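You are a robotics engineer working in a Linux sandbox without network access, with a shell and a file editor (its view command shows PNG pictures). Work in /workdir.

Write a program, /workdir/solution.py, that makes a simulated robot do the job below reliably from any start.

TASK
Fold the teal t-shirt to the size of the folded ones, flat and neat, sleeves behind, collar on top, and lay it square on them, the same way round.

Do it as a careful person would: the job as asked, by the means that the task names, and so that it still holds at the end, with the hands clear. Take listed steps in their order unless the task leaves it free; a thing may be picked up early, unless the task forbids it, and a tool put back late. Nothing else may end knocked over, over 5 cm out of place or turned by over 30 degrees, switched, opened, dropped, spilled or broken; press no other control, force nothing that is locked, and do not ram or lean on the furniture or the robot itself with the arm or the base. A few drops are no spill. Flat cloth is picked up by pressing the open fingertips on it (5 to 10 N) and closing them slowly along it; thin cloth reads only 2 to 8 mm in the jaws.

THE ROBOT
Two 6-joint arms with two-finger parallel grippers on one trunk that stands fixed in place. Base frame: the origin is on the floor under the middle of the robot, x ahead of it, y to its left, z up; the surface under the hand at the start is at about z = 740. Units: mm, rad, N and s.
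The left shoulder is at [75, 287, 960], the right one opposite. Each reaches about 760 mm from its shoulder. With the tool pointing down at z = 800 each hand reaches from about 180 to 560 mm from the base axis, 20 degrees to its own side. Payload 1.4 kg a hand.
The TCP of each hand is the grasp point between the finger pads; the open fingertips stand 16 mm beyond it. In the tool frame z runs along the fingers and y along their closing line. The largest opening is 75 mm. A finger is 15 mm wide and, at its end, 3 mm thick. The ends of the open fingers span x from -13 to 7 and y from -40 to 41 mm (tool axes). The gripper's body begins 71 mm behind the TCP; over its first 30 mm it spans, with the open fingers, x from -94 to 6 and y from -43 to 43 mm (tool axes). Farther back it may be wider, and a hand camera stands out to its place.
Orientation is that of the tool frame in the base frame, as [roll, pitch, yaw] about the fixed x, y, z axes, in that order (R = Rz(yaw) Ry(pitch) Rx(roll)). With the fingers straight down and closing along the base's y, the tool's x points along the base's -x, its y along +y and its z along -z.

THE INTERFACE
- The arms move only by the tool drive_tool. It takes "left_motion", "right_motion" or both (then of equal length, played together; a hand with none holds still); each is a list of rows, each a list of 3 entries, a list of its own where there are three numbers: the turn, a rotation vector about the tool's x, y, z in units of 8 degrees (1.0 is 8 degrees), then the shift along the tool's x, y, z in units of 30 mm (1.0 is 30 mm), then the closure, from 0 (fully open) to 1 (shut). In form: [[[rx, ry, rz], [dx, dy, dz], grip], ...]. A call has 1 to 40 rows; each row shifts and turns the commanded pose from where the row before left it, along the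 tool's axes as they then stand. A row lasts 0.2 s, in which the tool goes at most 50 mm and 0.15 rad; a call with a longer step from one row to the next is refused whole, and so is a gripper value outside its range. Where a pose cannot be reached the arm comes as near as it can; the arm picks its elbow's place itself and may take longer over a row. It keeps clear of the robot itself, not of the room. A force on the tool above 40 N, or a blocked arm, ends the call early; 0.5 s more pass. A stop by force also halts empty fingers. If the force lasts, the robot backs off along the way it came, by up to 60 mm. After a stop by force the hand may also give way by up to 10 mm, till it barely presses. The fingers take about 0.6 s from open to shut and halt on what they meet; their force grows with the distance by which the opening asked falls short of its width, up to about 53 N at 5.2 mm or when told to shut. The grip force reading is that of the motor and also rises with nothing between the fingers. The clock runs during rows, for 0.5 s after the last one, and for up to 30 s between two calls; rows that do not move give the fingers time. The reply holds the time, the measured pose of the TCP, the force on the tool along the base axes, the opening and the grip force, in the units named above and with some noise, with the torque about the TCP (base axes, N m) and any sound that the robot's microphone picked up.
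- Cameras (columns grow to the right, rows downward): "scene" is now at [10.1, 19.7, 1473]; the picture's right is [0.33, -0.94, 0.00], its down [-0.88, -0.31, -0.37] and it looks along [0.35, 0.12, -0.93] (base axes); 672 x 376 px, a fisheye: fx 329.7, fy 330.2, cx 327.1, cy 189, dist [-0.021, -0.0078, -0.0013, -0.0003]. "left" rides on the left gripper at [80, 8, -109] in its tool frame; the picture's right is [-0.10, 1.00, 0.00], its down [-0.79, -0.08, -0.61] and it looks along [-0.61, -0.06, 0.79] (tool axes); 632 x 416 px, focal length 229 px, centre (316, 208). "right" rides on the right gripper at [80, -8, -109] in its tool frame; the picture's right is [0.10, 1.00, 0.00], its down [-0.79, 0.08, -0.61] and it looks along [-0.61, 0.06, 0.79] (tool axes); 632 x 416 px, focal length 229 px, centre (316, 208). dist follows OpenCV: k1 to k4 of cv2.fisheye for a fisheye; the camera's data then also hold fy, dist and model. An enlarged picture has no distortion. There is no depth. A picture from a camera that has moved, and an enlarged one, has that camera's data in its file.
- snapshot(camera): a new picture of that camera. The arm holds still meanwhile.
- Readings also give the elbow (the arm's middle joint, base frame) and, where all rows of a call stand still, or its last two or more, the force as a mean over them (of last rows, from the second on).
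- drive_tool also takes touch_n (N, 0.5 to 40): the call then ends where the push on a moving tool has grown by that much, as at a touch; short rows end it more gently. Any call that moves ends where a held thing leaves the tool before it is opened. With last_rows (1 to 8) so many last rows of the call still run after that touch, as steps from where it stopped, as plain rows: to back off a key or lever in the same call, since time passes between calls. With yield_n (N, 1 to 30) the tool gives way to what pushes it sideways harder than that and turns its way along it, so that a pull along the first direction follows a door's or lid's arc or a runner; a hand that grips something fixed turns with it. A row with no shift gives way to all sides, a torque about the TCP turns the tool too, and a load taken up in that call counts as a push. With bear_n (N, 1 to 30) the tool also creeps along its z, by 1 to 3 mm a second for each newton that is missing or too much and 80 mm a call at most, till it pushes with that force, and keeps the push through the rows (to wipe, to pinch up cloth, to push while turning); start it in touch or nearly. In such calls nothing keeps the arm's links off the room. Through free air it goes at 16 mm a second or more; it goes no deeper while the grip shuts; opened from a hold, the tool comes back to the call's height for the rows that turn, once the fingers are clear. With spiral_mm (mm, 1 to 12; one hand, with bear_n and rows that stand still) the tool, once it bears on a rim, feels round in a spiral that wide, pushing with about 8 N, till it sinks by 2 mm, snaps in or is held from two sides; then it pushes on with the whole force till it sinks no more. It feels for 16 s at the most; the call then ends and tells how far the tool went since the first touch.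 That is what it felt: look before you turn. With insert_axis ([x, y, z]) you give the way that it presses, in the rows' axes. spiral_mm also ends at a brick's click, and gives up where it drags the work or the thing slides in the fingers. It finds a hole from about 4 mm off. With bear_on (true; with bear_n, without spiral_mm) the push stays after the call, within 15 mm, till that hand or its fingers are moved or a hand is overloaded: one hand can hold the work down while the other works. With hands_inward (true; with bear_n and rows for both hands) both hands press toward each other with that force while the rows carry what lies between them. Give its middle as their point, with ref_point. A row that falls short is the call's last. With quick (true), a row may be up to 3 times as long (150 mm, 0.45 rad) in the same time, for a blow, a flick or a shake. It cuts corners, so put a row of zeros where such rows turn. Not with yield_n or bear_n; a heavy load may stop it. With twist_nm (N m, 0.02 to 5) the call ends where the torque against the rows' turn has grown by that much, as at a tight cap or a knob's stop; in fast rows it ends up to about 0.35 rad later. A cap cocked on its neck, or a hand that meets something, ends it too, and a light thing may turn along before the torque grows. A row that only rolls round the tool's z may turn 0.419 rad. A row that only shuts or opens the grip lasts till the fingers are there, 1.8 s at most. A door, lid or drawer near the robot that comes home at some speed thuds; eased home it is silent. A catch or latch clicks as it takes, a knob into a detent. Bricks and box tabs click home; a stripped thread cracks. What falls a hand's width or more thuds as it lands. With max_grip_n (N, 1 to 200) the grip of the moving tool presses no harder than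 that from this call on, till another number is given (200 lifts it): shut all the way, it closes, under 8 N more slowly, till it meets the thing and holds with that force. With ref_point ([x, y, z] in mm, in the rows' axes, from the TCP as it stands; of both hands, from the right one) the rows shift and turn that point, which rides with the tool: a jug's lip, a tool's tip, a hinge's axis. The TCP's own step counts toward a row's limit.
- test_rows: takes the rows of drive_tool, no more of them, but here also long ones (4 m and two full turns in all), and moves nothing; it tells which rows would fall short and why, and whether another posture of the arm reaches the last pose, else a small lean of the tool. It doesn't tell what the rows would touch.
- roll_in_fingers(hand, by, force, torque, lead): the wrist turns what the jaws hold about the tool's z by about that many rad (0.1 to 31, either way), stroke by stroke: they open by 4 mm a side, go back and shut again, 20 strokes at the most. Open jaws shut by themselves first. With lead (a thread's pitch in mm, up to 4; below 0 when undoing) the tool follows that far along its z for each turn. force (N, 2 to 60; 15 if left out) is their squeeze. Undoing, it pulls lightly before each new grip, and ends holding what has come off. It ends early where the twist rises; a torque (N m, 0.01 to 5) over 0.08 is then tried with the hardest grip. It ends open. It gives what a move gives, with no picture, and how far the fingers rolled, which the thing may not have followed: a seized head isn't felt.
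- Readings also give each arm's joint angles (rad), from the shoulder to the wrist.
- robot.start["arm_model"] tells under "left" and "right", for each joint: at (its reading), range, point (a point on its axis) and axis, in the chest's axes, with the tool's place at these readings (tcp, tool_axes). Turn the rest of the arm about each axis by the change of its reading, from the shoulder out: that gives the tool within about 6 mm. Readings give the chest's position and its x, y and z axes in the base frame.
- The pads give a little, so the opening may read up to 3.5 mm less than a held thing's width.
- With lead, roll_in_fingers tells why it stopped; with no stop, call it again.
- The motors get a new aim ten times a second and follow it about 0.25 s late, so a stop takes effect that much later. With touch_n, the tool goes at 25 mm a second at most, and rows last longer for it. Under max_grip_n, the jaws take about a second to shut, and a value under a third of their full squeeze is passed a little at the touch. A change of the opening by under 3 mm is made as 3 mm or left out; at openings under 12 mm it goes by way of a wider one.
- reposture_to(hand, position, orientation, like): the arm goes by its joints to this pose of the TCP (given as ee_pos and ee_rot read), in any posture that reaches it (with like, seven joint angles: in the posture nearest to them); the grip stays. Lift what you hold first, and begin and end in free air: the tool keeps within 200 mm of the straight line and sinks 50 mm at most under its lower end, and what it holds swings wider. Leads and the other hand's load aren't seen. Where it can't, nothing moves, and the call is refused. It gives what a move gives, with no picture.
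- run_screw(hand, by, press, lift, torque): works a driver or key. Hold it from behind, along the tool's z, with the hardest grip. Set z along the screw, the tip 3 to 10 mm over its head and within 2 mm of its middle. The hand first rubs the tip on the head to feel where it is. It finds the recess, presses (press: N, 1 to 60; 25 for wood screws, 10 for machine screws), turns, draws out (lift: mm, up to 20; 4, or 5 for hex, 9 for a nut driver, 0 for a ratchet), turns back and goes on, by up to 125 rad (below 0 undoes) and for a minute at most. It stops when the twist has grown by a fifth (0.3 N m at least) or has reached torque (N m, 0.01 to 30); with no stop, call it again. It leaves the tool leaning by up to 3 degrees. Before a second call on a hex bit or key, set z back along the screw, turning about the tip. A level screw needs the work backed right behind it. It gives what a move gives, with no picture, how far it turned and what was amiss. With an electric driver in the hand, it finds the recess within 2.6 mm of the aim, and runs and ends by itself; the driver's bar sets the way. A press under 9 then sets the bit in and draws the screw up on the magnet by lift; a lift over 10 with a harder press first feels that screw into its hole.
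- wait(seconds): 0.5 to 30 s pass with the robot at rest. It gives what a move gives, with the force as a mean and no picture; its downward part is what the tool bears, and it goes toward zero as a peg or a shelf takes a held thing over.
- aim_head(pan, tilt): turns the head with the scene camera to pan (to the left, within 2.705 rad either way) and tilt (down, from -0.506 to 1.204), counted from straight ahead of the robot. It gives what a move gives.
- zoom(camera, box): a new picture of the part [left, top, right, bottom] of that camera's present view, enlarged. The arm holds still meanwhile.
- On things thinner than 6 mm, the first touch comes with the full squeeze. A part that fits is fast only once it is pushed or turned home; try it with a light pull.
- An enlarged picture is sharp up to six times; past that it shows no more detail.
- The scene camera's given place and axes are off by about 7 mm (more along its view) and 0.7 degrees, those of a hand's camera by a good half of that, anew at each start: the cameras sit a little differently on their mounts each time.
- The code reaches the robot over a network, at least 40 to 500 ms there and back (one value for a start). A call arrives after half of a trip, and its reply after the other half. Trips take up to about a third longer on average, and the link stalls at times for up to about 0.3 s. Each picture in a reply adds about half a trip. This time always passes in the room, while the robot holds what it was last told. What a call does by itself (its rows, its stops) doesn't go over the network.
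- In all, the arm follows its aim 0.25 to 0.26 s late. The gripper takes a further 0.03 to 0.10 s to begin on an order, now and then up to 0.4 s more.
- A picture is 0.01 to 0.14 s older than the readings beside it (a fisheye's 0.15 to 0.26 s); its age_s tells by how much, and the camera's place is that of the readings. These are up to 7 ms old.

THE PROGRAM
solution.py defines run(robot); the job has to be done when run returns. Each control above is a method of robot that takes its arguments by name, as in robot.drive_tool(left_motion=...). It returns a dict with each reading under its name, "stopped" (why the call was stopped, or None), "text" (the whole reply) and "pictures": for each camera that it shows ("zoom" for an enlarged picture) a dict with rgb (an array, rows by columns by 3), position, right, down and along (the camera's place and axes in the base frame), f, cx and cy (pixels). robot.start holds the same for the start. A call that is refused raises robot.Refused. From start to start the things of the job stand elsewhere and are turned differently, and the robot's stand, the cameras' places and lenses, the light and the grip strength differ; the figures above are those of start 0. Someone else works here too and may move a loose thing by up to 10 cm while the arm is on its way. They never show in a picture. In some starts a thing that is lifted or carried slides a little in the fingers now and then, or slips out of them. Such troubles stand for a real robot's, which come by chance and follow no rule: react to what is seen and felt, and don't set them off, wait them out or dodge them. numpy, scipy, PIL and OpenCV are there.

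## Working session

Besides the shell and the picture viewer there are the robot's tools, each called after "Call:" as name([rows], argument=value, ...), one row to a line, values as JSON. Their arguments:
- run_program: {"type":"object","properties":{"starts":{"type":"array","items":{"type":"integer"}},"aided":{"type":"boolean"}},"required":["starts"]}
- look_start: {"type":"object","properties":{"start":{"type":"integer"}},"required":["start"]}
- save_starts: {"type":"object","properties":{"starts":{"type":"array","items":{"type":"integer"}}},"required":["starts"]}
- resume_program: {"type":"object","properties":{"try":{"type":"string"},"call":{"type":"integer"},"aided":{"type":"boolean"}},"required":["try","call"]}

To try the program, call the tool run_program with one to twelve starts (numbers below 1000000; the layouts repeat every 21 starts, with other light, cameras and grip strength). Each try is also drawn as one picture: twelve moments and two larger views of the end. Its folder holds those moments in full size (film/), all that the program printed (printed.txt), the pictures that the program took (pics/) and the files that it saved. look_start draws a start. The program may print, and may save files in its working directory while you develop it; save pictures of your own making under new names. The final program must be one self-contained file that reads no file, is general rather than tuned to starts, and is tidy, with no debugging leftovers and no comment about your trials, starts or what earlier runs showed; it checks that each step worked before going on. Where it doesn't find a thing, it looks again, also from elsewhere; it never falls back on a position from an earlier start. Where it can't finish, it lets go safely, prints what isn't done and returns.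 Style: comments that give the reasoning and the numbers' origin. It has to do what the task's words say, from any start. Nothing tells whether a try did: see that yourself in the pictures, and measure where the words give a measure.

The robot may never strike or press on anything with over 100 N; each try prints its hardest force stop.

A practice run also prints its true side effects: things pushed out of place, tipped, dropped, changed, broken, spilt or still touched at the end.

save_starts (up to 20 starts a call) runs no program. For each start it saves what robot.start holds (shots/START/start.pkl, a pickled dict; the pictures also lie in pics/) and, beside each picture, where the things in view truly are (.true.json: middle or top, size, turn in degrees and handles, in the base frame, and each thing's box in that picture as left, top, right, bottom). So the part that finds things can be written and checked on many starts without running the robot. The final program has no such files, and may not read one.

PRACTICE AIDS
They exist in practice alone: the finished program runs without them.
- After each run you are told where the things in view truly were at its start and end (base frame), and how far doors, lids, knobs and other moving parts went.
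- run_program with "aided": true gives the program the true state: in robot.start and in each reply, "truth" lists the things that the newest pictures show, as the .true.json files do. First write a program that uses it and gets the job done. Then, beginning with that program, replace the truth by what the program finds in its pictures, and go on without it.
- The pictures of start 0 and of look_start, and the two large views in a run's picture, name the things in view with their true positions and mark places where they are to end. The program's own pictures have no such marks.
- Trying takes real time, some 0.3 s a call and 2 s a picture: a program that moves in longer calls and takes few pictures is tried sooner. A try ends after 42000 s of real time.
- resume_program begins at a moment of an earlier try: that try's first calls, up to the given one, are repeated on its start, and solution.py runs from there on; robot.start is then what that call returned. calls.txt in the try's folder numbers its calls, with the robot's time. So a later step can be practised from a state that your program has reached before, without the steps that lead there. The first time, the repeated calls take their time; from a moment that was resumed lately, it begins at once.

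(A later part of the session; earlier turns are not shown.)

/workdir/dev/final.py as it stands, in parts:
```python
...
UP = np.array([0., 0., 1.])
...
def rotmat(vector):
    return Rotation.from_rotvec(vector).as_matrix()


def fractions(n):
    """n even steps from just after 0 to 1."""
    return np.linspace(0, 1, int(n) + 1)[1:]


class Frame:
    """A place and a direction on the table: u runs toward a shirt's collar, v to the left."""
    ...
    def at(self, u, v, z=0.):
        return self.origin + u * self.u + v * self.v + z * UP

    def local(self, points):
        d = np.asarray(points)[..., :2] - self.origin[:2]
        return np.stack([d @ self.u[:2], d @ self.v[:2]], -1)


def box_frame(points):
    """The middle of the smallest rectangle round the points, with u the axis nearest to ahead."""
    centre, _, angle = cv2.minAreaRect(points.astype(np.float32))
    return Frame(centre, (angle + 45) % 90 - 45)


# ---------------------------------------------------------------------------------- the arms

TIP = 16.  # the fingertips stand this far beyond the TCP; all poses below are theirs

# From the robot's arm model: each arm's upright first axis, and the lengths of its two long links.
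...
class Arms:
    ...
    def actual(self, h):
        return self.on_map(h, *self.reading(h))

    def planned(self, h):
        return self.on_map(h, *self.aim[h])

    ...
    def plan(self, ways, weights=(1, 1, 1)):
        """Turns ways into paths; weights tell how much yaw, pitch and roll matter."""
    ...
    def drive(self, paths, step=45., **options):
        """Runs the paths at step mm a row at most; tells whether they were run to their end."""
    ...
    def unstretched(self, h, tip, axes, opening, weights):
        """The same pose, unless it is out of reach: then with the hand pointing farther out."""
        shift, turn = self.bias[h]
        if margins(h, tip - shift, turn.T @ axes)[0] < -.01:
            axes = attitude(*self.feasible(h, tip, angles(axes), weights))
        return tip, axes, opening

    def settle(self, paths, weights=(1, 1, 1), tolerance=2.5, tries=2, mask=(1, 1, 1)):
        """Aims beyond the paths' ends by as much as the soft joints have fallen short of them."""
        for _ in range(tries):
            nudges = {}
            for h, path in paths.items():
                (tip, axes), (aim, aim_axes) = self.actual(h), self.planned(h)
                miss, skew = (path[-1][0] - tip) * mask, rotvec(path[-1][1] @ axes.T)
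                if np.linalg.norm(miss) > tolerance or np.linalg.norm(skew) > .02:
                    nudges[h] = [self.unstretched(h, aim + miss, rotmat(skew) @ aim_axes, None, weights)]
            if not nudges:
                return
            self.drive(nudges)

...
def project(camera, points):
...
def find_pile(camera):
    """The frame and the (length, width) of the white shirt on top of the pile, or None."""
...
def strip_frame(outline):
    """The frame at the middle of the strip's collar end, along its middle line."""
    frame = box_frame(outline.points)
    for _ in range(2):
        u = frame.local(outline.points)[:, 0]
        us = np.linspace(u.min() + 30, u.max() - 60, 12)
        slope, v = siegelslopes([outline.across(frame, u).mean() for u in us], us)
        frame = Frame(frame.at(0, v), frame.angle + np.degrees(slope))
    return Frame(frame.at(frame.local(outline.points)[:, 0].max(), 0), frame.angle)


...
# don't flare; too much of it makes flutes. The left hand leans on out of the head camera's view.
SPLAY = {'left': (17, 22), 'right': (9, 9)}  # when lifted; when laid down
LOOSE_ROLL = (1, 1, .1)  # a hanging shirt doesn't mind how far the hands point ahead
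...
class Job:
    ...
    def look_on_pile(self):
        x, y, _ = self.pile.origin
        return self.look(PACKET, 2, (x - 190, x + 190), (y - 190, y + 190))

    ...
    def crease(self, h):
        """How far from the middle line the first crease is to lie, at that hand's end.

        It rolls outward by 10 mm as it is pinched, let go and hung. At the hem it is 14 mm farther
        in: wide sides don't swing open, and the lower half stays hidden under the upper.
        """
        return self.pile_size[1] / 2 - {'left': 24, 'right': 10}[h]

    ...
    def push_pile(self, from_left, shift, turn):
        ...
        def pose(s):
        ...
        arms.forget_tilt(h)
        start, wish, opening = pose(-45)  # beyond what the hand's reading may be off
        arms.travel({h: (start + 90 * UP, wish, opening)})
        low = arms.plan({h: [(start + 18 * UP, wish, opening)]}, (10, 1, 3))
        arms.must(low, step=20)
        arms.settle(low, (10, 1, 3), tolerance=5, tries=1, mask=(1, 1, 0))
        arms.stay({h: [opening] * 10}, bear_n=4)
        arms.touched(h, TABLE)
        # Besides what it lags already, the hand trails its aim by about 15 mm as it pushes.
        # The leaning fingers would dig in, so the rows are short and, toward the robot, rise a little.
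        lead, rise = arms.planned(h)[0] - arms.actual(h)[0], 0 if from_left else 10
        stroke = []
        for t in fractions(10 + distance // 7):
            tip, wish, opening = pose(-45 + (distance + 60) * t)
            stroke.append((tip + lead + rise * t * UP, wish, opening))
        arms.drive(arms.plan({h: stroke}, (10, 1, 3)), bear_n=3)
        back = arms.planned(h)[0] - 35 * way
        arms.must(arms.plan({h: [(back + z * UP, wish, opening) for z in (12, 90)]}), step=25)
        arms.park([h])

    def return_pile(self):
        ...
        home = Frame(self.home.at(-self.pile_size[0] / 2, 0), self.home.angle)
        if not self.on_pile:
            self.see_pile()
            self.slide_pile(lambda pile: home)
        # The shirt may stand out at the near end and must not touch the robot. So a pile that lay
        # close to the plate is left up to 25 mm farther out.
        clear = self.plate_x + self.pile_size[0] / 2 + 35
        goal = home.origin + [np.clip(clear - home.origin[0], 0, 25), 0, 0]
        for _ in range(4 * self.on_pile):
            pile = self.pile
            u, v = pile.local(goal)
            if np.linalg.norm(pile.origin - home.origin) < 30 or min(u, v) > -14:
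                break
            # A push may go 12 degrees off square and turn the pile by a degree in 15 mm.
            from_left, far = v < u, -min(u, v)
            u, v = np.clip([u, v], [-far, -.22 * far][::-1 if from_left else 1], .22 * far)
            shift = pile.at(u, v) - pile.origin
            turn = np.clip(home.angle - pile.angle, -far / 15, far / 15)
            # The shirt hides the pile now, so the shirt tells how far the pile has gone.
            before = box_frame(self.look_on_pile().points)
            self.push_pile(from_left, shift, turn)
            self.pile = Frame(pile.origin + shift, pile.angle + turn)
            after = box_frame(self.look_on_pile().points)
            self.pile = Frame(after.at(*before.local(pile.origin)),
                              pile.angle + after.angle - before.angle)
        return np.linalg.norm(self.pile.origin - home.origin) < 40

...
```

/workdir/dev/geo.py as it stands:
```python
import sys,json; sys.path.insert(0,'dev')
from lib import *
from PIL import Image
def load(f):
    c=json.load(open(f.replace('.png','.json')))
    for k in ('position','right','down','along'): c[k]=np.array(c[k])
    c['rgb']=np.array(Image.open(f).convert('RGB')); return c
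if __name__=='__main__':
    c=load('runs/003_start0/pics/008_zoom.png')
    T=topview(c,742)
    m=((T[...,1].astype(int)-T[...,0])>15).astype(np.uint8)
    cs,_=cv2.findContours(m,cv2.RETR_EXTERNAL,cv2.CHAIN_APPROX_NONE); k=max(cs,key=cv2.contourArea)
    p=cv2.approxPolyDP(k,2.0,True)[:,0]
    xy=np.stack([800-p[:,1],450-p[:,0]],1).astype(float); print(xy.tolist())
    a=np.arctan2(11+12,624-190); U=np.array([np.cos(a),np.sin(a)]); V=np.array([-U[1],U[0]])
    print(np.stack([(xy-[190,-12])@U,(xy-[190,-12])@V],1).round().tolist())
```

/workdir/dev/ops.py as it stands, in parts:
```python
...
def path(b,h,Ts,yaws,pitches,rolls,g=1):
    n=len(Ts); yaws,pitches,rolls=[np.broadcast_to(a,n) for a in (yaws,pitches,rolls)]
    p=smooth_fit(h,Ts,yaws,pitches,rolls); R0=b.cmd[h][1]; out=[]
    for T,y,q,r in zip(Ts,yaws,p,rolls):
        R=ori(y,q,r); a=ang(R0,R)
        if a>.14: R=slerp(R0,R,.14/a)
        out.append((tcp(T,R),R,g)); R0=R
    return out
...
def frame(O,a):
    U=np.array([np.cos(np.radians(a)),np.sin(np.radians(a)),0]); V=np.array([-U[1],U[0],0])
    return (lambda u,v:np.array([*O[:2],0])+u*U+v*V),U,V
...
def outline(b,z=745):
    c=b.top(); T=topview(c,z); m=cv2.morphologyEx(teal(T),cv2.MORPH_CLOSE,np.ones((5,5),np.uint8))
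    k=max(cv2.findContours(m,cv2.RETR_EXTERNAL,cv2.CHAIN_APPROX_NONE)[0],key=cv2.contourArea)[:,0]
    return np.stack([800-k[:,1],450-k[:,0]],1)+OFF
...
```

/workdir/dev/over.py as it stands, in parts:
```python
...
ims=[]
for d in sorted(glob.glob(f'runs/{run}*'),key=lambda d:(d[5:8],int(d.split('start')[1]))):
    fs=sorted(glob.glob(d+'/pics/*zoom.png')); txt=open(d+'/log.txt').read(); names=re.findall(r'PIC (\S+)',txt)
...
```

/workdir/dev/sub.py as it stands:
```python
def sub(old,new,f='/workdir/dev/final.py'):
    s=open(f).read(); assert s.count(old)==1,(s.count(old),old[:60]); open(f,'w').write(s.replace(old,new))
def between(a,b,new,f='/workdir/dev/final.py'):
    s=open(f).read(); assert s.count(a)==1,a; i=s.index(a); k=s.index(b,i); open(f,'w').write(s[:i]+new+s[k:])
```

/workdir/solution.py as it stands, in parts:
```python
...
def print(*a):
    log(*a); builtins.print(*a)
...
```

View /workdir/pics/sheet.png

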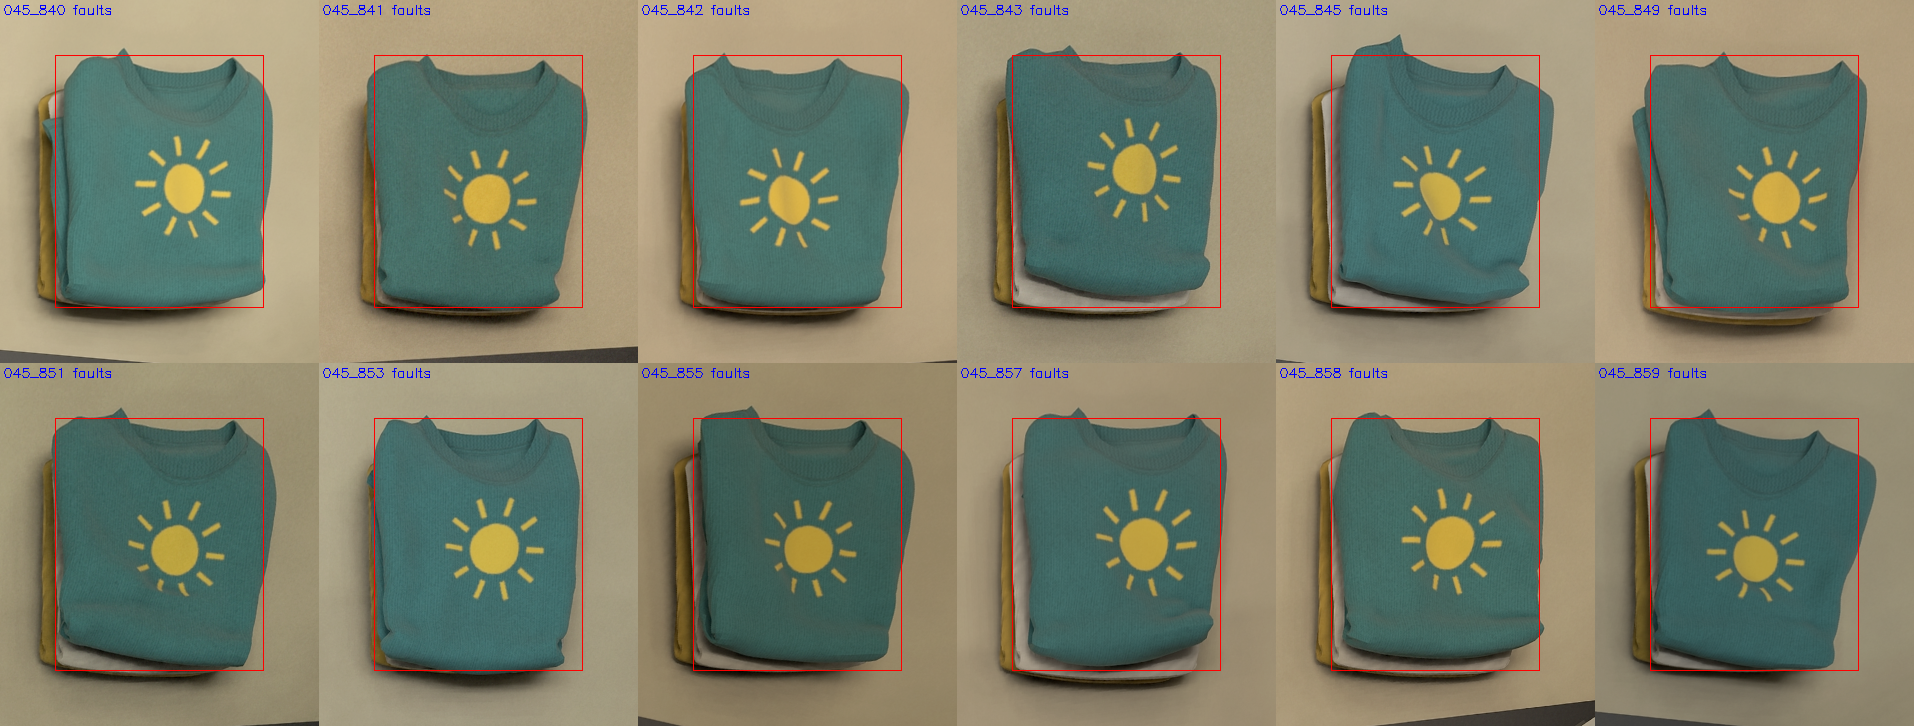

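View /workdir/runs/045_start853/film.png

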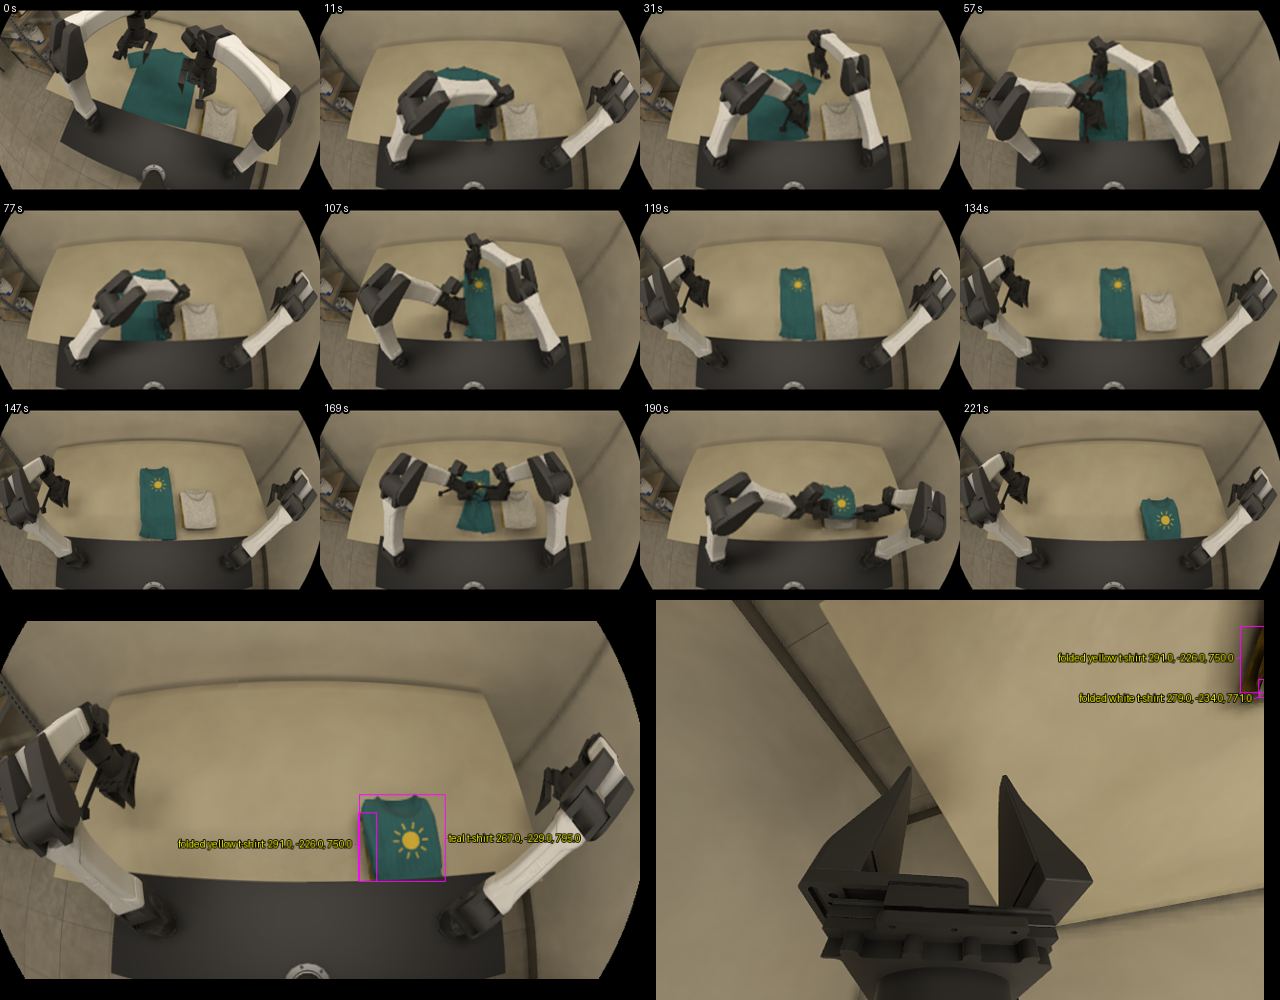

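```bash
cd /workdir && for s in 853 841 858 845 859; do echo == $s; grep -E "^  pile" runs/045_start$s/log.txt | sed -n '2p;$p'; sed -n '/PIC faults/,$p' runs/045_start$s/log.txt | grep -v "travel\|PIC\|PINCH" | cut -c1-150; done
```

```text
== 853
  pile [ 269.7 -218.1    0. ] -0.2 [207.3 187.4]
  pile [ 334.2 -216.8    0. ] 0.0 [224.7 186.3]
Folded to [233. 192.] mm on a pile of [225. 186.] mm; near, right, far and left edge stand out by [ 4. -2.  4.  8.] mm.
[90 t=208] push_pile | r 496,-210,760 a-0,-4,2 e-2,3,2 F-6,-0,1 w60.3
[91 t=211] push_pile* | r 496,-210,742 a-0,-4,2 e-2,2,3 F-3,-1,1 w60.3
[92 t=215] push_pile* | r 388,-219,741 a1,-21,-0 e-1,-2,3 F5,-0,-2 w60.3
[93 t=217] push_pile | r 424,-217,827 a0,-16,1 e-0,-0,-2 F5,2,-1 w60.3
  pushed False [-48.2  -1.3   0. ] -0.1752159595489502 from [ 334.2 -216.8    0. ]
  returned True [ 274.5 -220.6    0. ] 4 home [ 261.  -218.1    0. ]
Done.
== 841
  pile [ 297.5 -288.5    0. ] -1.5 [221. 187.]
  pile [ 343.6 -287.8    0. ] -3.2 [228.5 186.8]
Folded to [231. 199.] mm on a pile of [228. 187.] mm; near, right, far and left edge stand out by [1. 5. 1. 7.] mm.
[89 t=191] push_pile | r 509,-285,761 a-3,-7,0 e-2,-1,3 F-5,-1,1 w59.8
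[90 t=194] push_pile* | r 507,-285,745 a-3,-7,0 e-1,-2,3 F-1,-0,1 w59.8
[91 t=197] push_pile* | r 422,-285,741 a-2,-20,-0 e-0,-1,2 F4,1,-2 w59.8
[92 t=199] push_pile | r 461,-282,827 a-2,-14,-0 e3,1,-1 F0,0,-2 w59.8
  pushed False [-24.8  -0.6   0. ] 1.6492068570915246 from [ 343.6 -287.8    0. ]
  returned True [ 299.4 -285.8    0. ] 0 home [ 293.8 -288.4    0. ]
Done.
== 858
  pile [ 284.3 -368.6    0. ] -2.9 [221.5 185.6]
  pile [ 331.  -326.7    0. ] -6.1 [227.8 186.5]
Folded to [222. 190.] mm on a pile of [228. 186.] mm; near, right, far and left edge stand out by [-12.   5.   7.  -1.] mm.
[90 t=200] push_pile | r 373,-186,759 a83,-10,1 e-5,-1,1 F-0,-0,1 w74.9
[91 t=201] settle | r 379,-184,757 a84,-10,-0 e-5,0,-1 F-2,-2,2 w74.9
[92 t=204] push_pile* | r 380,-185,742 a84,-10,-0 e-4,2,3 F0,1,4 w74.5
[93 t=208] push_pile* | r 348,-278,742 a86,-9,-0 e-1,6,1 F2,1,-2 w74.9
[94 t=210] push_pile | r 362,-248,831 a87,-9,-0 e2,3,-1 F0,-0,-2 w74.9
  pushed True [-14.4 -42.9   0. ] 2.9449456356024744 from [ 331.  -326.7    0. ]
[99 t=220] push_pile | r 482,-419,769 a-3,-6,-1 e-4,1,11 F-1,0,2 w59.7
[100 t=223] push_pile* | r 480,-419,750 a-3,-6,-1 e-5,1,3 F0,0,1 w59.7
[101 t=226] push_pile* | r 418,-398,736 a-3,-19,0 e6,2,0 F5,-1,-1 w59.7
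[102 t=228] push_pile | r 448,-407,826 a-2,-12,-1 e2,2,-0 F0,0,-2 w59.7
  pushed False [-17.6   5.    0. ] 0.6662368774414062 from [ 323.7 -373.6    0. ]
  returned True [ 292.7 -371.6    0. ] 0 home [ 281.2 -368.5    0. ]
Done.
== 845
  pile [ 287.5 -488.7    0. ] 14.8 [234.4 193.8]
  pile [ 333.6 -325.3    0. ] 6.2 [232.4 192.1]
Folded to [243. 195.] mm on a pile of [232. 192.] mm; near, right, far and left edge stand out by [-6. 11. 17. -9.] mm.
[98 t=214] push_pile | r 347,-173,759 a96,-10,1 e-3,1,1 F0,0,2 w75.1
[99 t=216] push_pile* | r 349,-174,742 a96,-10,0 e-1,3,2 F-1,1,1 w75.1
[100 t=224] push_pile* | r 327,-387,741 a105,-8,0 e-0,7,1 F1,0,0 w75.1
[101 t=225] push_pile | r 336,-354,829 a105,-9,-1 e4,4,-0 F1,-0,-2 w75.1
  pushed True [ -17.7 -162.5    0. ] 8.56415319442749 from [ 333.6 -325.3    0. ]
[106 t=236] push_pile | r 502,-496,762 a16,0,-5 e-1,1,4 F-6,2,-0 w59.9
[107 t=238] push_pile* | r 503,-497,744 a16,1,-4 e-1,1,3 F4,-1,7 w59.9
[108 t=241] push_pile* | r 443,-498,737 a15,-13,-1 e19,3,-4 F1,2,2 w59.9
[109 t=243] push_pile | r 461,-498,825 a18,-9,-7 e2,3,-5 F6,-2,0 w59.9
  pushed False [-18.   -0.7   0. ] 0.2504401206970215 from [ 332.  -503.3    0. ]
  returned True [ 306.4 -509.2    0. ] 16 home [ 288.4 -488.5    0. ]
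Done.
== 859
  pile [ 308.1 -477.2    0. ] 10.7 [225.7 183.8]
  pile [ 331. -334.    0.] 5.3 [226.7 185. ]
Folded to [234. 202.] mm on a pile of [227. 185.] mm; near, right, far and left edge stand out by [-2. 18.  9. -1.] mm.
[96 t=186] push_pile | r 345,-188,759 a95,-10,1 e-4,-1,1 F-0,0,0 w75.0
[97 t=188] push_pile* | r 348,-189,743 a95,-10,0 e-2,0,3 F0,0,2 w75.0
[98 t=195] push_pile* | r 322,-386,739 a100,-10,1 e-4,-0,2 F1,1,0 w75.0
[99 t=197] push_pile | r 335,-351,826 a101,-10,-0 e4,0,-0 F-0,-0,-2 w75.0
  pushed True [ -17.8 -142.8    0. ] 5.38248348236084 from [ 331. -334.    0.]
[104 t=207] push_pile | r 505,-483,763 a13,1,-5 e-4,-3,5 F-1,1,2 w60.1
[105 t=209] push_pile* | r 506,-484,744 a13,2,-5 e-3,-2,3 F-2,0,1 w60.1
[106 t=213] push_pile* | r 426,-478,745 a10,-16,-1 e8,0,-0 F-4,2,1 w60.1
[107 t=215] push_pile | r 455,-478,832 a13,-10,-7 e2,0,-3 F1,-1,-1 w60.1
  pushed False [-32.1   0.1   0. ] -1.509299635887146 from [ 340.3 -480.     0. ]
  returned True [ 299.  -488.3    0. ] 18 home [ 307.7 -477.2    0. ]
Done.
```

```bash
cd /workdir && cat > /tmp/ed.py <<'EOF'
import sys; sys.path.insert(0,'/workdir/dev')
from sub import *
between('''        # Besides what it lags already''','''        arms.drive(arms.plan({h: stroke}''','''        # Sideways the arm is soft and trails its aim by 15 mm more as it pushes. Toward the robot
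        # it is stiff: there the rows stop 3 mm short, and rise so that the fingers don't dig in.
        lead = arms.planned(h)[0] - arms.actual(h)[0]
        end, rise = (distance + 15, 0) if from_left else (distance - 3, 10)
        stroke = []
        for t in fractions(10 + distance // 7):
            tip, wish, opening = pose(np.interp(t, (0, 1), (-45, end)))
            stroke.append((tip + lead + rise * t * UP, wish, opening))
''')
sub('''def box_frame(points):
    """The middle of the smallest rectangle round the points, with u the axis nearest to ahead."""
    centre, _, angle = cv2.minAreaRect(points.astype(np.float32))
    return Frame(centre, (angle + 45) % 90 - 45)
''','''def box_frame(points):
    """The middle of the smallest rectangle round the points, with u the axis nearest to ahead."""
    centre, _, angle = cv2.minAreaRect(points.astype(np.float32))
    return Frame(centre, (angle + 45) % 90 - 45)


def far_end(frame, points):
    """The frame, moved along u to the farthest of the points."""
    return Frame(frame.at(frame.local(points)[:, 0].max(), 0), frame.angle)
''')
sub("    return Frame(frame.at(frame.local(outline.points)[:, 0].max(), 0), frame.angle)\n","    return far_end(frame, outline.points)\n")
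sub('''            # The shirt hides the pile now, so the shirt tells how far the pile has gone.
            before = box_frame(self.look_on_pile().points)
''','''            before = shirt_end()
''')
sub("            after = box_frame(self.look_on_pile().points)\n","            after = shirt_end()\n")
sub('''        for _ in range(4 * self.on_pile):
''','''
        def shirt_end():
            # The shirt hides the pile now, so the shirt tells how far the pile has gone.
            points = self.look_on_pile().points
            return far_end(box_frame(points), points)

        for _ in range(4 * self.on_pile):
''')
sub("'right': (9, 9)}","'right': (12, 12)}")
sub("{'left': 24, 'right': 10}[h]","{'left': 24, 'right': 12}[h]")
sub("It rolls outward by 10 mm as it is pinched, let go and hung. At the hem it is 14 mm farther","It rolls outward by 12 mm as it is pinched, let go and hung. At the hem it is 12 mm farther")
EOF
python3 /tmp/ed.py; python3 -m pyflakes dev/final.py 2>&1 | head; awk 'length>104{print FILENAME": "FNR": "length}' dev/final.py; sed -n '555,580p;925,1140p' dev/final.py
```

```text
python3.13: No module named pyflakes
dev/final.py: 293: 105
        gap = np.hypot(*np.maximum(out, 0)) + np.minimum(out.max(0), 0) - radius
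        return np.append(gap, np.full(12, (x[2] - width / 2) / 2))

    x = [top - length / 2, uv[:, 1].min() + width / 2, width / 2]
    least = [-np.inf, -np.inf, width / 2 - 4]  # an arm over the edge must not pass for the edge
    for scale in (12, 5):
        x = least_squares(gaps, x, loss='cauchy', f_scale=scale, bounds=(least, np.inf)).x
    return x[:2]


# ---------------------------------------------------------------------------------- the job

HEAD_POSES = ((0., 1.1), (-.3, 1.1), (.3, 1.))  # pan and tilt; the first shows the whole table
FLARE = 18.  # the strip comes to lie this much wider at the shoulders once it has hung
# At the waist the jaws close along the strip. Their pitch keeps the two grippers apart; the left
# one needs more, since both cameras stand out to the left.
WAIST_PITCH = {'left': 34, 'right': -15}
SPREAD = 10.  # each hand aims this much farther out than it came down, to keep the fold taut
# Further outward pitch while the strip hangs. It swings the hanging sides inward, so that they
# don't flare; too much of it makes flutes. The left hand leans on out of the head camera's view.
SPLAY = {'left': (17, 22), 'right': (12, 12)}  # when lifted; when laid down
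LOOSE_ROLL = (1, 1, .1)  # a hanging shirt doesn't mind how far the hands point ahead
LEVEL = (5, 1, 30)       # both fingertips have to touch


class Job:
        """Lifts the strip by its waist and lays it on the pile, folded in two."""
        arms = self.arms
        self.see_pile()
        pile, strip = self.pile, self.see_strip()
        # The bend takes 4 mm of the upper half, and the collar's points may stand 5 mm proud.
        upper = self.pile_size[0] + 9
        edges = self.shirt.across(strip, -upper)
        # Some 30 mm in, the fingers take the turned-in sides along: four plies, over 5 mm.
        # Wide jaws gather enough cloth for the fold to hang from.
        inset = {'left': edges[1] - 27, 'right': edges[0] + 29}
        spots = {h: (strip.at(-upper, inset[h]), (strip.angle - 90, WAIST_PITCH[h], 0),
                     -SIDE[h] * strip.v) for h in HANDS}
        landed = self.pinch(spots, CLOTH + 3, opening=68, force=10, good=5., least=2.7)
        left, right = (arms.actual(h)[0] for h in HANDS)
        middle, shut = (left + right) / 2, np.linalg.norm(left - right) / 2
        taut = np.linalg.norm(landed['left'] - landed['right']) / 2 + SPREAD
        # Stretched out to the right, the arms bring the shirt down about 4 mm too far that way.
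        aside = strip.local((landed['left'] + landed['right']) / 2)[1] - edges.mean() + 4

        def both(steps):
            """Paths from (middle, direction, half the gap, stage of the splay from 0 to 2, roll)."""
            ways = {h: [] for h in HANDS}
            for point, angle, gap, stage, roll in steps:
                for h in HANDS:
                    pitch = WAIST_PITCH[h] + SIDE[h] * np.interp(stage, (0, 1, 2), (0, *SPLAY[h]))
                    tip = Frame(point, angle).at(0, SIDE[h] * gap, point[2])
                    ways[h].append((tip, (angle - 90, pitch, roll), 0))
            return arms.plan(ways, LOOSE_ROLL)

        # The jaws have gathered half their opening from each half; between them it sags by 15 mm.
        hang = upper - 34 + 15
        high = np.array([*middle[:2], PILE_TOP + hang + 30])
        lift = both([(middle + (high - middle) * t, strip.angle, np.interp(t, (0, .3), (shut, taut)),
                      np.interp(t, (.15, .6), (0, 1)), 30 * t) for t in fractions(17)])
        arms.track({h: lift[h][:3] for h in HANDS}, LOOSE_ROLL)  # 50 mm up, it can still be put back
        self.check_hold()
        arms.track({h: lift[h][3:] for h in HANDS}, LOOSE_ROLL, parts=2)
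        self.check_hold()

        def laying(t):
            # The ends are set down at the far edge and bend away from the robot. The hands then
            # sink as they come back, and end high enough not to drag the pile along. Rather too
            # far out than too near, since cloth can be pulled into line but not pushed.
            knots = (0, .14, .27, .52, .78, 1)
            u = np.interp(t, knots, (30, 24, 4, -56, -122, -178)) + self.pile_size[0] / 2
            z = np.interp(t, knots, (hang + 30, hang - 38, hang - 59, hang - 101, 74, 40))
            return pile.at(u, aside, PILE_TOP + z)

        n = 4 + int(np.linalg.norm(laying(0) - high) / 14)
        carry = both([(high + (laying(0) - high) * t, strip.angle + (pile.angle - strip.angle) * t,
                       taut, 1, 30) for t in fractions(n)])
        arms.track(carry, LOOSE_ROLL, parts=1 + n // 8)
        arms.settle(carry, LOOSE_ROLL, tolerance=4)  # with one hand lower, it would come down askew
        self.check_hold()
        self.on_pile = True
        down = both([(laying(t), pile.angle, taut, np.interp(t, (.5, .9), (1, 2)),
                      np.interp(t, (.3, .9), (30, 10))) for t in fractions(24)])
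        arms.track(down, LOOSE_ROLL, parts=4)
        self.align()
        self.release()

    def align(self):
        """Slowly pulls the folded shirt into line with the pile."""
        arms, pile = self.arms, self.pile
        try:
            u, v = packet_middle(self.look_on_pile(), pile, self.pile_size[0] + 5,
                                 self.strip_width + FLARE)
        except Again:  # the arms hide it; it was laid 10 mm too far out on purpose
            u, v = 10, 0
        # The fold settles 3 mm outward when let go. The shirt trails like a cart: its far half
        # follows a move aside by less than half, so going all the way would only set it askew.
        pull = -np.clip(u + 3, 8, 35) * pile.u - .4 * np.clip(v, -30, 30) * pile.v
        aims, ends = ({h: [(pose(h)[0] + pull, pose(h)[1], 0)] for h in HANDS}
                      for pose in (arms.planned, arms.actual))
        if arms.drive(aims, step=6):
            arms.settle(ends, tolerance=3, tries=1)

    def release(self):
        """Sets the fold down and draws the opened fingers out of it, sideways and up."""
        arms, pile = self.arms, self.pile
        arms.drive({h: [(arms.planned(h)[0] - 6 * (UP + pile.u), arms.planned(h)[1], opening)
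                        for opening in (0, 10, 20, 28)] for h in HANDS})
        away = {}
        for h in HANDS:
            tip, axes = arms.planned(h)
            moves = [(SIDE[h] * 40 * pile.v + 30 * UP) * t for t in fractions(4)]
            away[h] = [(tip + move, angles(axes), 28) for move in (*moves, moves[-1] + 50 * UP)]
        arms.drive(arms.plan(away, LOOSE_ROLL))
        arms.park()

    # ------------------------------------------------------------------------------ the pile's return

    def push_pile(self, from_left, shift, turn):
        """Pushes the pile on its left side or its far end, down at the table, under the shirt.

        The two spread fingertips keep it from turning.
        """
        arms, pile, h = self.arms, self.pile, 'right'
        distance = np.linalg.norm(shift)
        way = shift / distance
        length, width = self.pile_size

        def pose(s):
            # The fingers lean, so that the gripper stays off the shirt. The lowest of the pile
            # stands out by up to 9 mm.
            frame = Frame(pile.origin + way * s, pile.angle + turn * np.clip(s / distance, 0, 1))
            if from_left:
                back, wish, opening = (width / 2 + 9) / (way @ frame.v), (frame.angle + 90, -10, 0), 75
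            else:
                back, wish, opening = (length / 2 + 7) / (way @ frame.u), (frame.angle, -20, 0), 60
            return frame.origin + way * back + TABLE * UP, wish, opening

        arms.forget_tilt(h)
        start, wish, opening = pose(-45)  # beyond what the hand's reading may be off
        arms.travel({h: (start + 90 * UP, wish, opening)})
        low = arms.plan({h: [(start + 18 * UP, wish, opening)]}, (10, 1, 3))
        arms.must(low, step=20)
        arms.settle(low, (10, 1, 3), tolerance=5, tries=1, mask=(1, 1, 0))
        arms.stay({h: [opening] * 10}, bear_n=4)
        arms.touched(h, TABLE)
        # Sideways the arm is soft and trails its aim by 15 mm more as it pushes. Toward the robot
        # it is stiff: there the rows stop 3 mm short, and rise so that the fingers don't dig in.
        lead = arms.planned(h)[0] - arms.actual(h)[0]
        end, rise = (distance + 15, 0) if from_left else (distance - 3, 10)
        stroke = []
        for t in fractions(10 + distance // 7):
            tip, wish, opening = pose(np.interp(t, (0, 1), (-45, end)))
            stroke.append((tip + lead + rise * t * UP, wish, opening))
        arms.drive(arms.plan({h: stroke}, (10, 1, 3)), bear_n=3)
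        back = arms.planned(h)[0] - 35 * way
        arms.must(arms.plan({h: [(back + z * UP, wish, opening) for z in (12, 90)]}), step=25)
        arms.park([h])

    def return_pile(self):
        """Puts the pile back; tells whether it is within 40 mm of its place (50 are allowed)."""
        if self.home is None:
            return True
        home = Frame(self.home.at(-self.pile_size[0] / 2, 0), self.home.angle)
        if not self.on_pile:
            self.see_pile()
            self.slide_pile(lambda pile: home)
        # The shirt may stand out at the near end and must not touch the robot. So a pile that lay
        # close to the plate is left up to 25 mm farther out.
        clear = self.plate_x + self.pile_size[0] / 2 + 35
        goal = home.origin + [np.clip(clear - home.origin[0], 0, 25), 0, 0]

        def shirt_end():
            # The shirt hides the pile now, so the shirt tells how far the pile has gone.
            points = self.look_on_pile().points
            return far_end(box_frame(points), points)

        for _ in range(4 * self.on_pile):
            pile = self.pile
            u, v = pile.local(goal)
            if np.linalg.norm(pile.origin - home.origin) < 30 or min(u, v) > -14:
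                break
            # A push may go 12 degrees off square and turn the pile by a degree in 15 mm.
            from_left, far = v < u, -min(u, v)
            u, v = np.clip([u, v], [-far, -.22 * far][::-1 if from_left else 1], .22 * far)
            shift = pile.at(u, v) - pile.origin
            turn = np.clip(home.angle - pile.angle, -far / 15, far / 15)
            before = shirt_end()
            self.push_pile(from_left, shift, turn)
            self.pile = Frame(pile.origin + shift, pile.angle + turn)
            after = shirt_end()
            self.pile = Frame(after.at(*before.local(pile.origin)),
                              pile.angle + after.angle - before.angle)
        return np.linalg.norm(self.pile.origin - home.origin) < 40

    # ------------------------------------------------------------------------------ the whole

    def faults(self):
        """What the head camera shows to be amiss with the shirt on the pile."""
        shirt = self.look_on_pile()
        uv = self.pile.local(shirt.points)
        edges = np.array([-uv.min(0), uv.max(0)]) - self.pile_size / 2
        oversize = edges.sum(0)
        print(f'Folded to {np.ptp(uv, axis=0).round()} mm on a pile of {self.pile_size.round()} mm;'
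              f' near, right, far and left edge stand out by {edges.ravel().round()} mm.')
        found = {"the shirt's front isn't on top": not len(shirt.sun),
                 "the shirt isn't within 25 mm of the pile's size": abs(oversize).max() > 25,
                 "the shirt isn't within 25 mm of the pile's edges": abs(edges).max() > 25}
        return [fault for fault, there in found.items() if there]

    def attempt(self, step, trail):
        """Does a step, up to three times. Each step looks afresh at how things lie."""
        for tries_left in (2, 1, 0):
            self.wary = tries_left > 0
            try:
                return step()
            except Again as why:
                if self.on_pile or not tries_left:
                    raise
                print(f'Beginning a step anew: {why}.')
                self.let_go(np.array(trail))


def run(robot):
    job = Job(robot)
    to_right, to_robot = (0, -1, 0), (-.5, 0, 0)
    steps = [('find the shirt and the pile', job.survey, to_right),
             ('fold in the first side', job.fold_side, to_right),
             ('fold under the second side', job.roll_over, to_right),
             ('bring the pile within reach', job.fetch_pile, to_right),
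             ('fold the shirt in half onto the pile', job.lay, to_robot)]
    undone = []
    for k, (_, step, trail) in enumerate(steps):
        try:
            job.attempt(step, trail)
        except Trouble as why:
            undone.append(f"{', '.join(name for name, _, _ in steps[k:])} ({why})")
            break
    try:
        if undone:
            job.let_go()
        else:
```

```bash
cd /workdir && cat > /tmp/ed.py <<'EOF'
import sys; sys.path.insert(0,'/workdir/dev')
from sub import *
sub('''                    nudges[h] = [self.unstretched(h, aim + miss, rotmat(skew) @ aim_axes, None, weights)]
''','''                    turned = rotmat(skew) @ aim_axes
                    nudges[h] = [self.unstretched(h, aim + miss, turned, None, weights)]
''')
sub("between them it sags by 15 mm.","the fold sags by 15 mm.")
EOF
python3 /tmp/ed.py; cp dev/final.py solution.py; cp dev/final.py dev/final_046.py
cat > dev/plain.py <<'EOF'
# plain.py RUN cols scale : views of the packet in the pile's frame, for runs of the hook-free file
import sys,glob,os; sys.path.insert(0,'/workdir/dev')
from geo import load
import final as F, numpy as np, cv2
run,cols,sc=sys.argv[1],int(sys.argv[2]),float(sys.argv[3]); which=[int(k) for k in sys.argv[4].split(',')] if len(sys.argv)>4 else [1]
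num=lambda f:int(os.path.basename(f)[:3]); ims=[]
for d in sorted(glob.glob(f'runs/{run}*'),key=lambda d:(d[5:8],int(d.split('start')[1]))):
    last=max(num(f) for f in glob.glob(d+'/pics/*_right.png'))
    scene=[f for f in sorted(glob.glob(d+'/pics/*_scene.png')) if num(f)<last][-1]
    found=F.find_pile(load(scene)); zs=[f for f in sorted(glob.glob(d+'/pics/*_zoom.png')) if num(f)>last]
    if not found or len(zs)<2: print('no view',d); continue
    pile=found[0]
    for w in which:
        c=load(zs[w]); u,v=np.meshgrid(np.arange(165,-165,-1/sc),np.arange(145,-145,-1/sc),indexing='ij')
        uv=F.project(c,pile.at(0,0,797)+u[...,None]*pile.u+v[...,None]*pile.v).astype(np.float32)
        im=cv2.remap(c['rgb'],uv[...,0],uv[...,1],cv2.INTER_LINEAR); im=np.ascontiguousarray((255*(im/255.)**.8).astype(np.uint8))
        cv2.rectangle(im,(int((145-94.5)*sc),int((165-114.5)*sc)),(int((145+94.5)*sc),int((165+114.5)*sc)),(255,0,0),1)
        cv2.putText(im,d[5:].replace('start',''),(3,14),0,.45,(0,0,255),1); ims.append(im)
while len(ims)%cols: ims.append(ims[0]*0)
S=np.vstack([np.hstack(ims[i:i+cols]) for i in range(0,len(ims),cols)]); cv2.imwrite('pics/sheet.png',S[...,::-1]); print(S.shape)
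EOF
python3 dev/mock.py runs/045_start853 | tail -4; python3 dev/mock.py runs/045_start858 | tail -4; python3 - <<'EOF'
import ast,re
s=open('/workdir/solution.py').read(); t=ast.parse(s)
names=[n.name for n in ast.walk(t) if isinstance(n,(ast.FunctionDef,ast.ClassDef))]+[a.asname or a.name for n in ast.walk(t) if isinstance(n,(ast.Import,ast.ImportFrom)) for a in n.names]+re.findall(r'^([A-Z_]+)\b',s,re.M)
print('used once:',[n for n in set(names) if len(re.findall(r'\b'+n+r'\b',s))<2])
EOF
```

```text
Folded to [233. 192.] mm on a pile of [225. 186.] mm; near, right, far and left edge stand out by [ 4. -2.  4.  8.] mm.
Done.
calls 90 clock 161.49999999999994 /tmp/mock/900_start853/log.txt
Folded to [222. 190.] mm on a pile of [228. 186.] mm; near, right, far and left edge stand out by [-12.   5.   7.  -1.] mm.
Done.
calls 92 clock 166.4000000000001 /tmp/mock/900_start858/log.txt
used once: []
```

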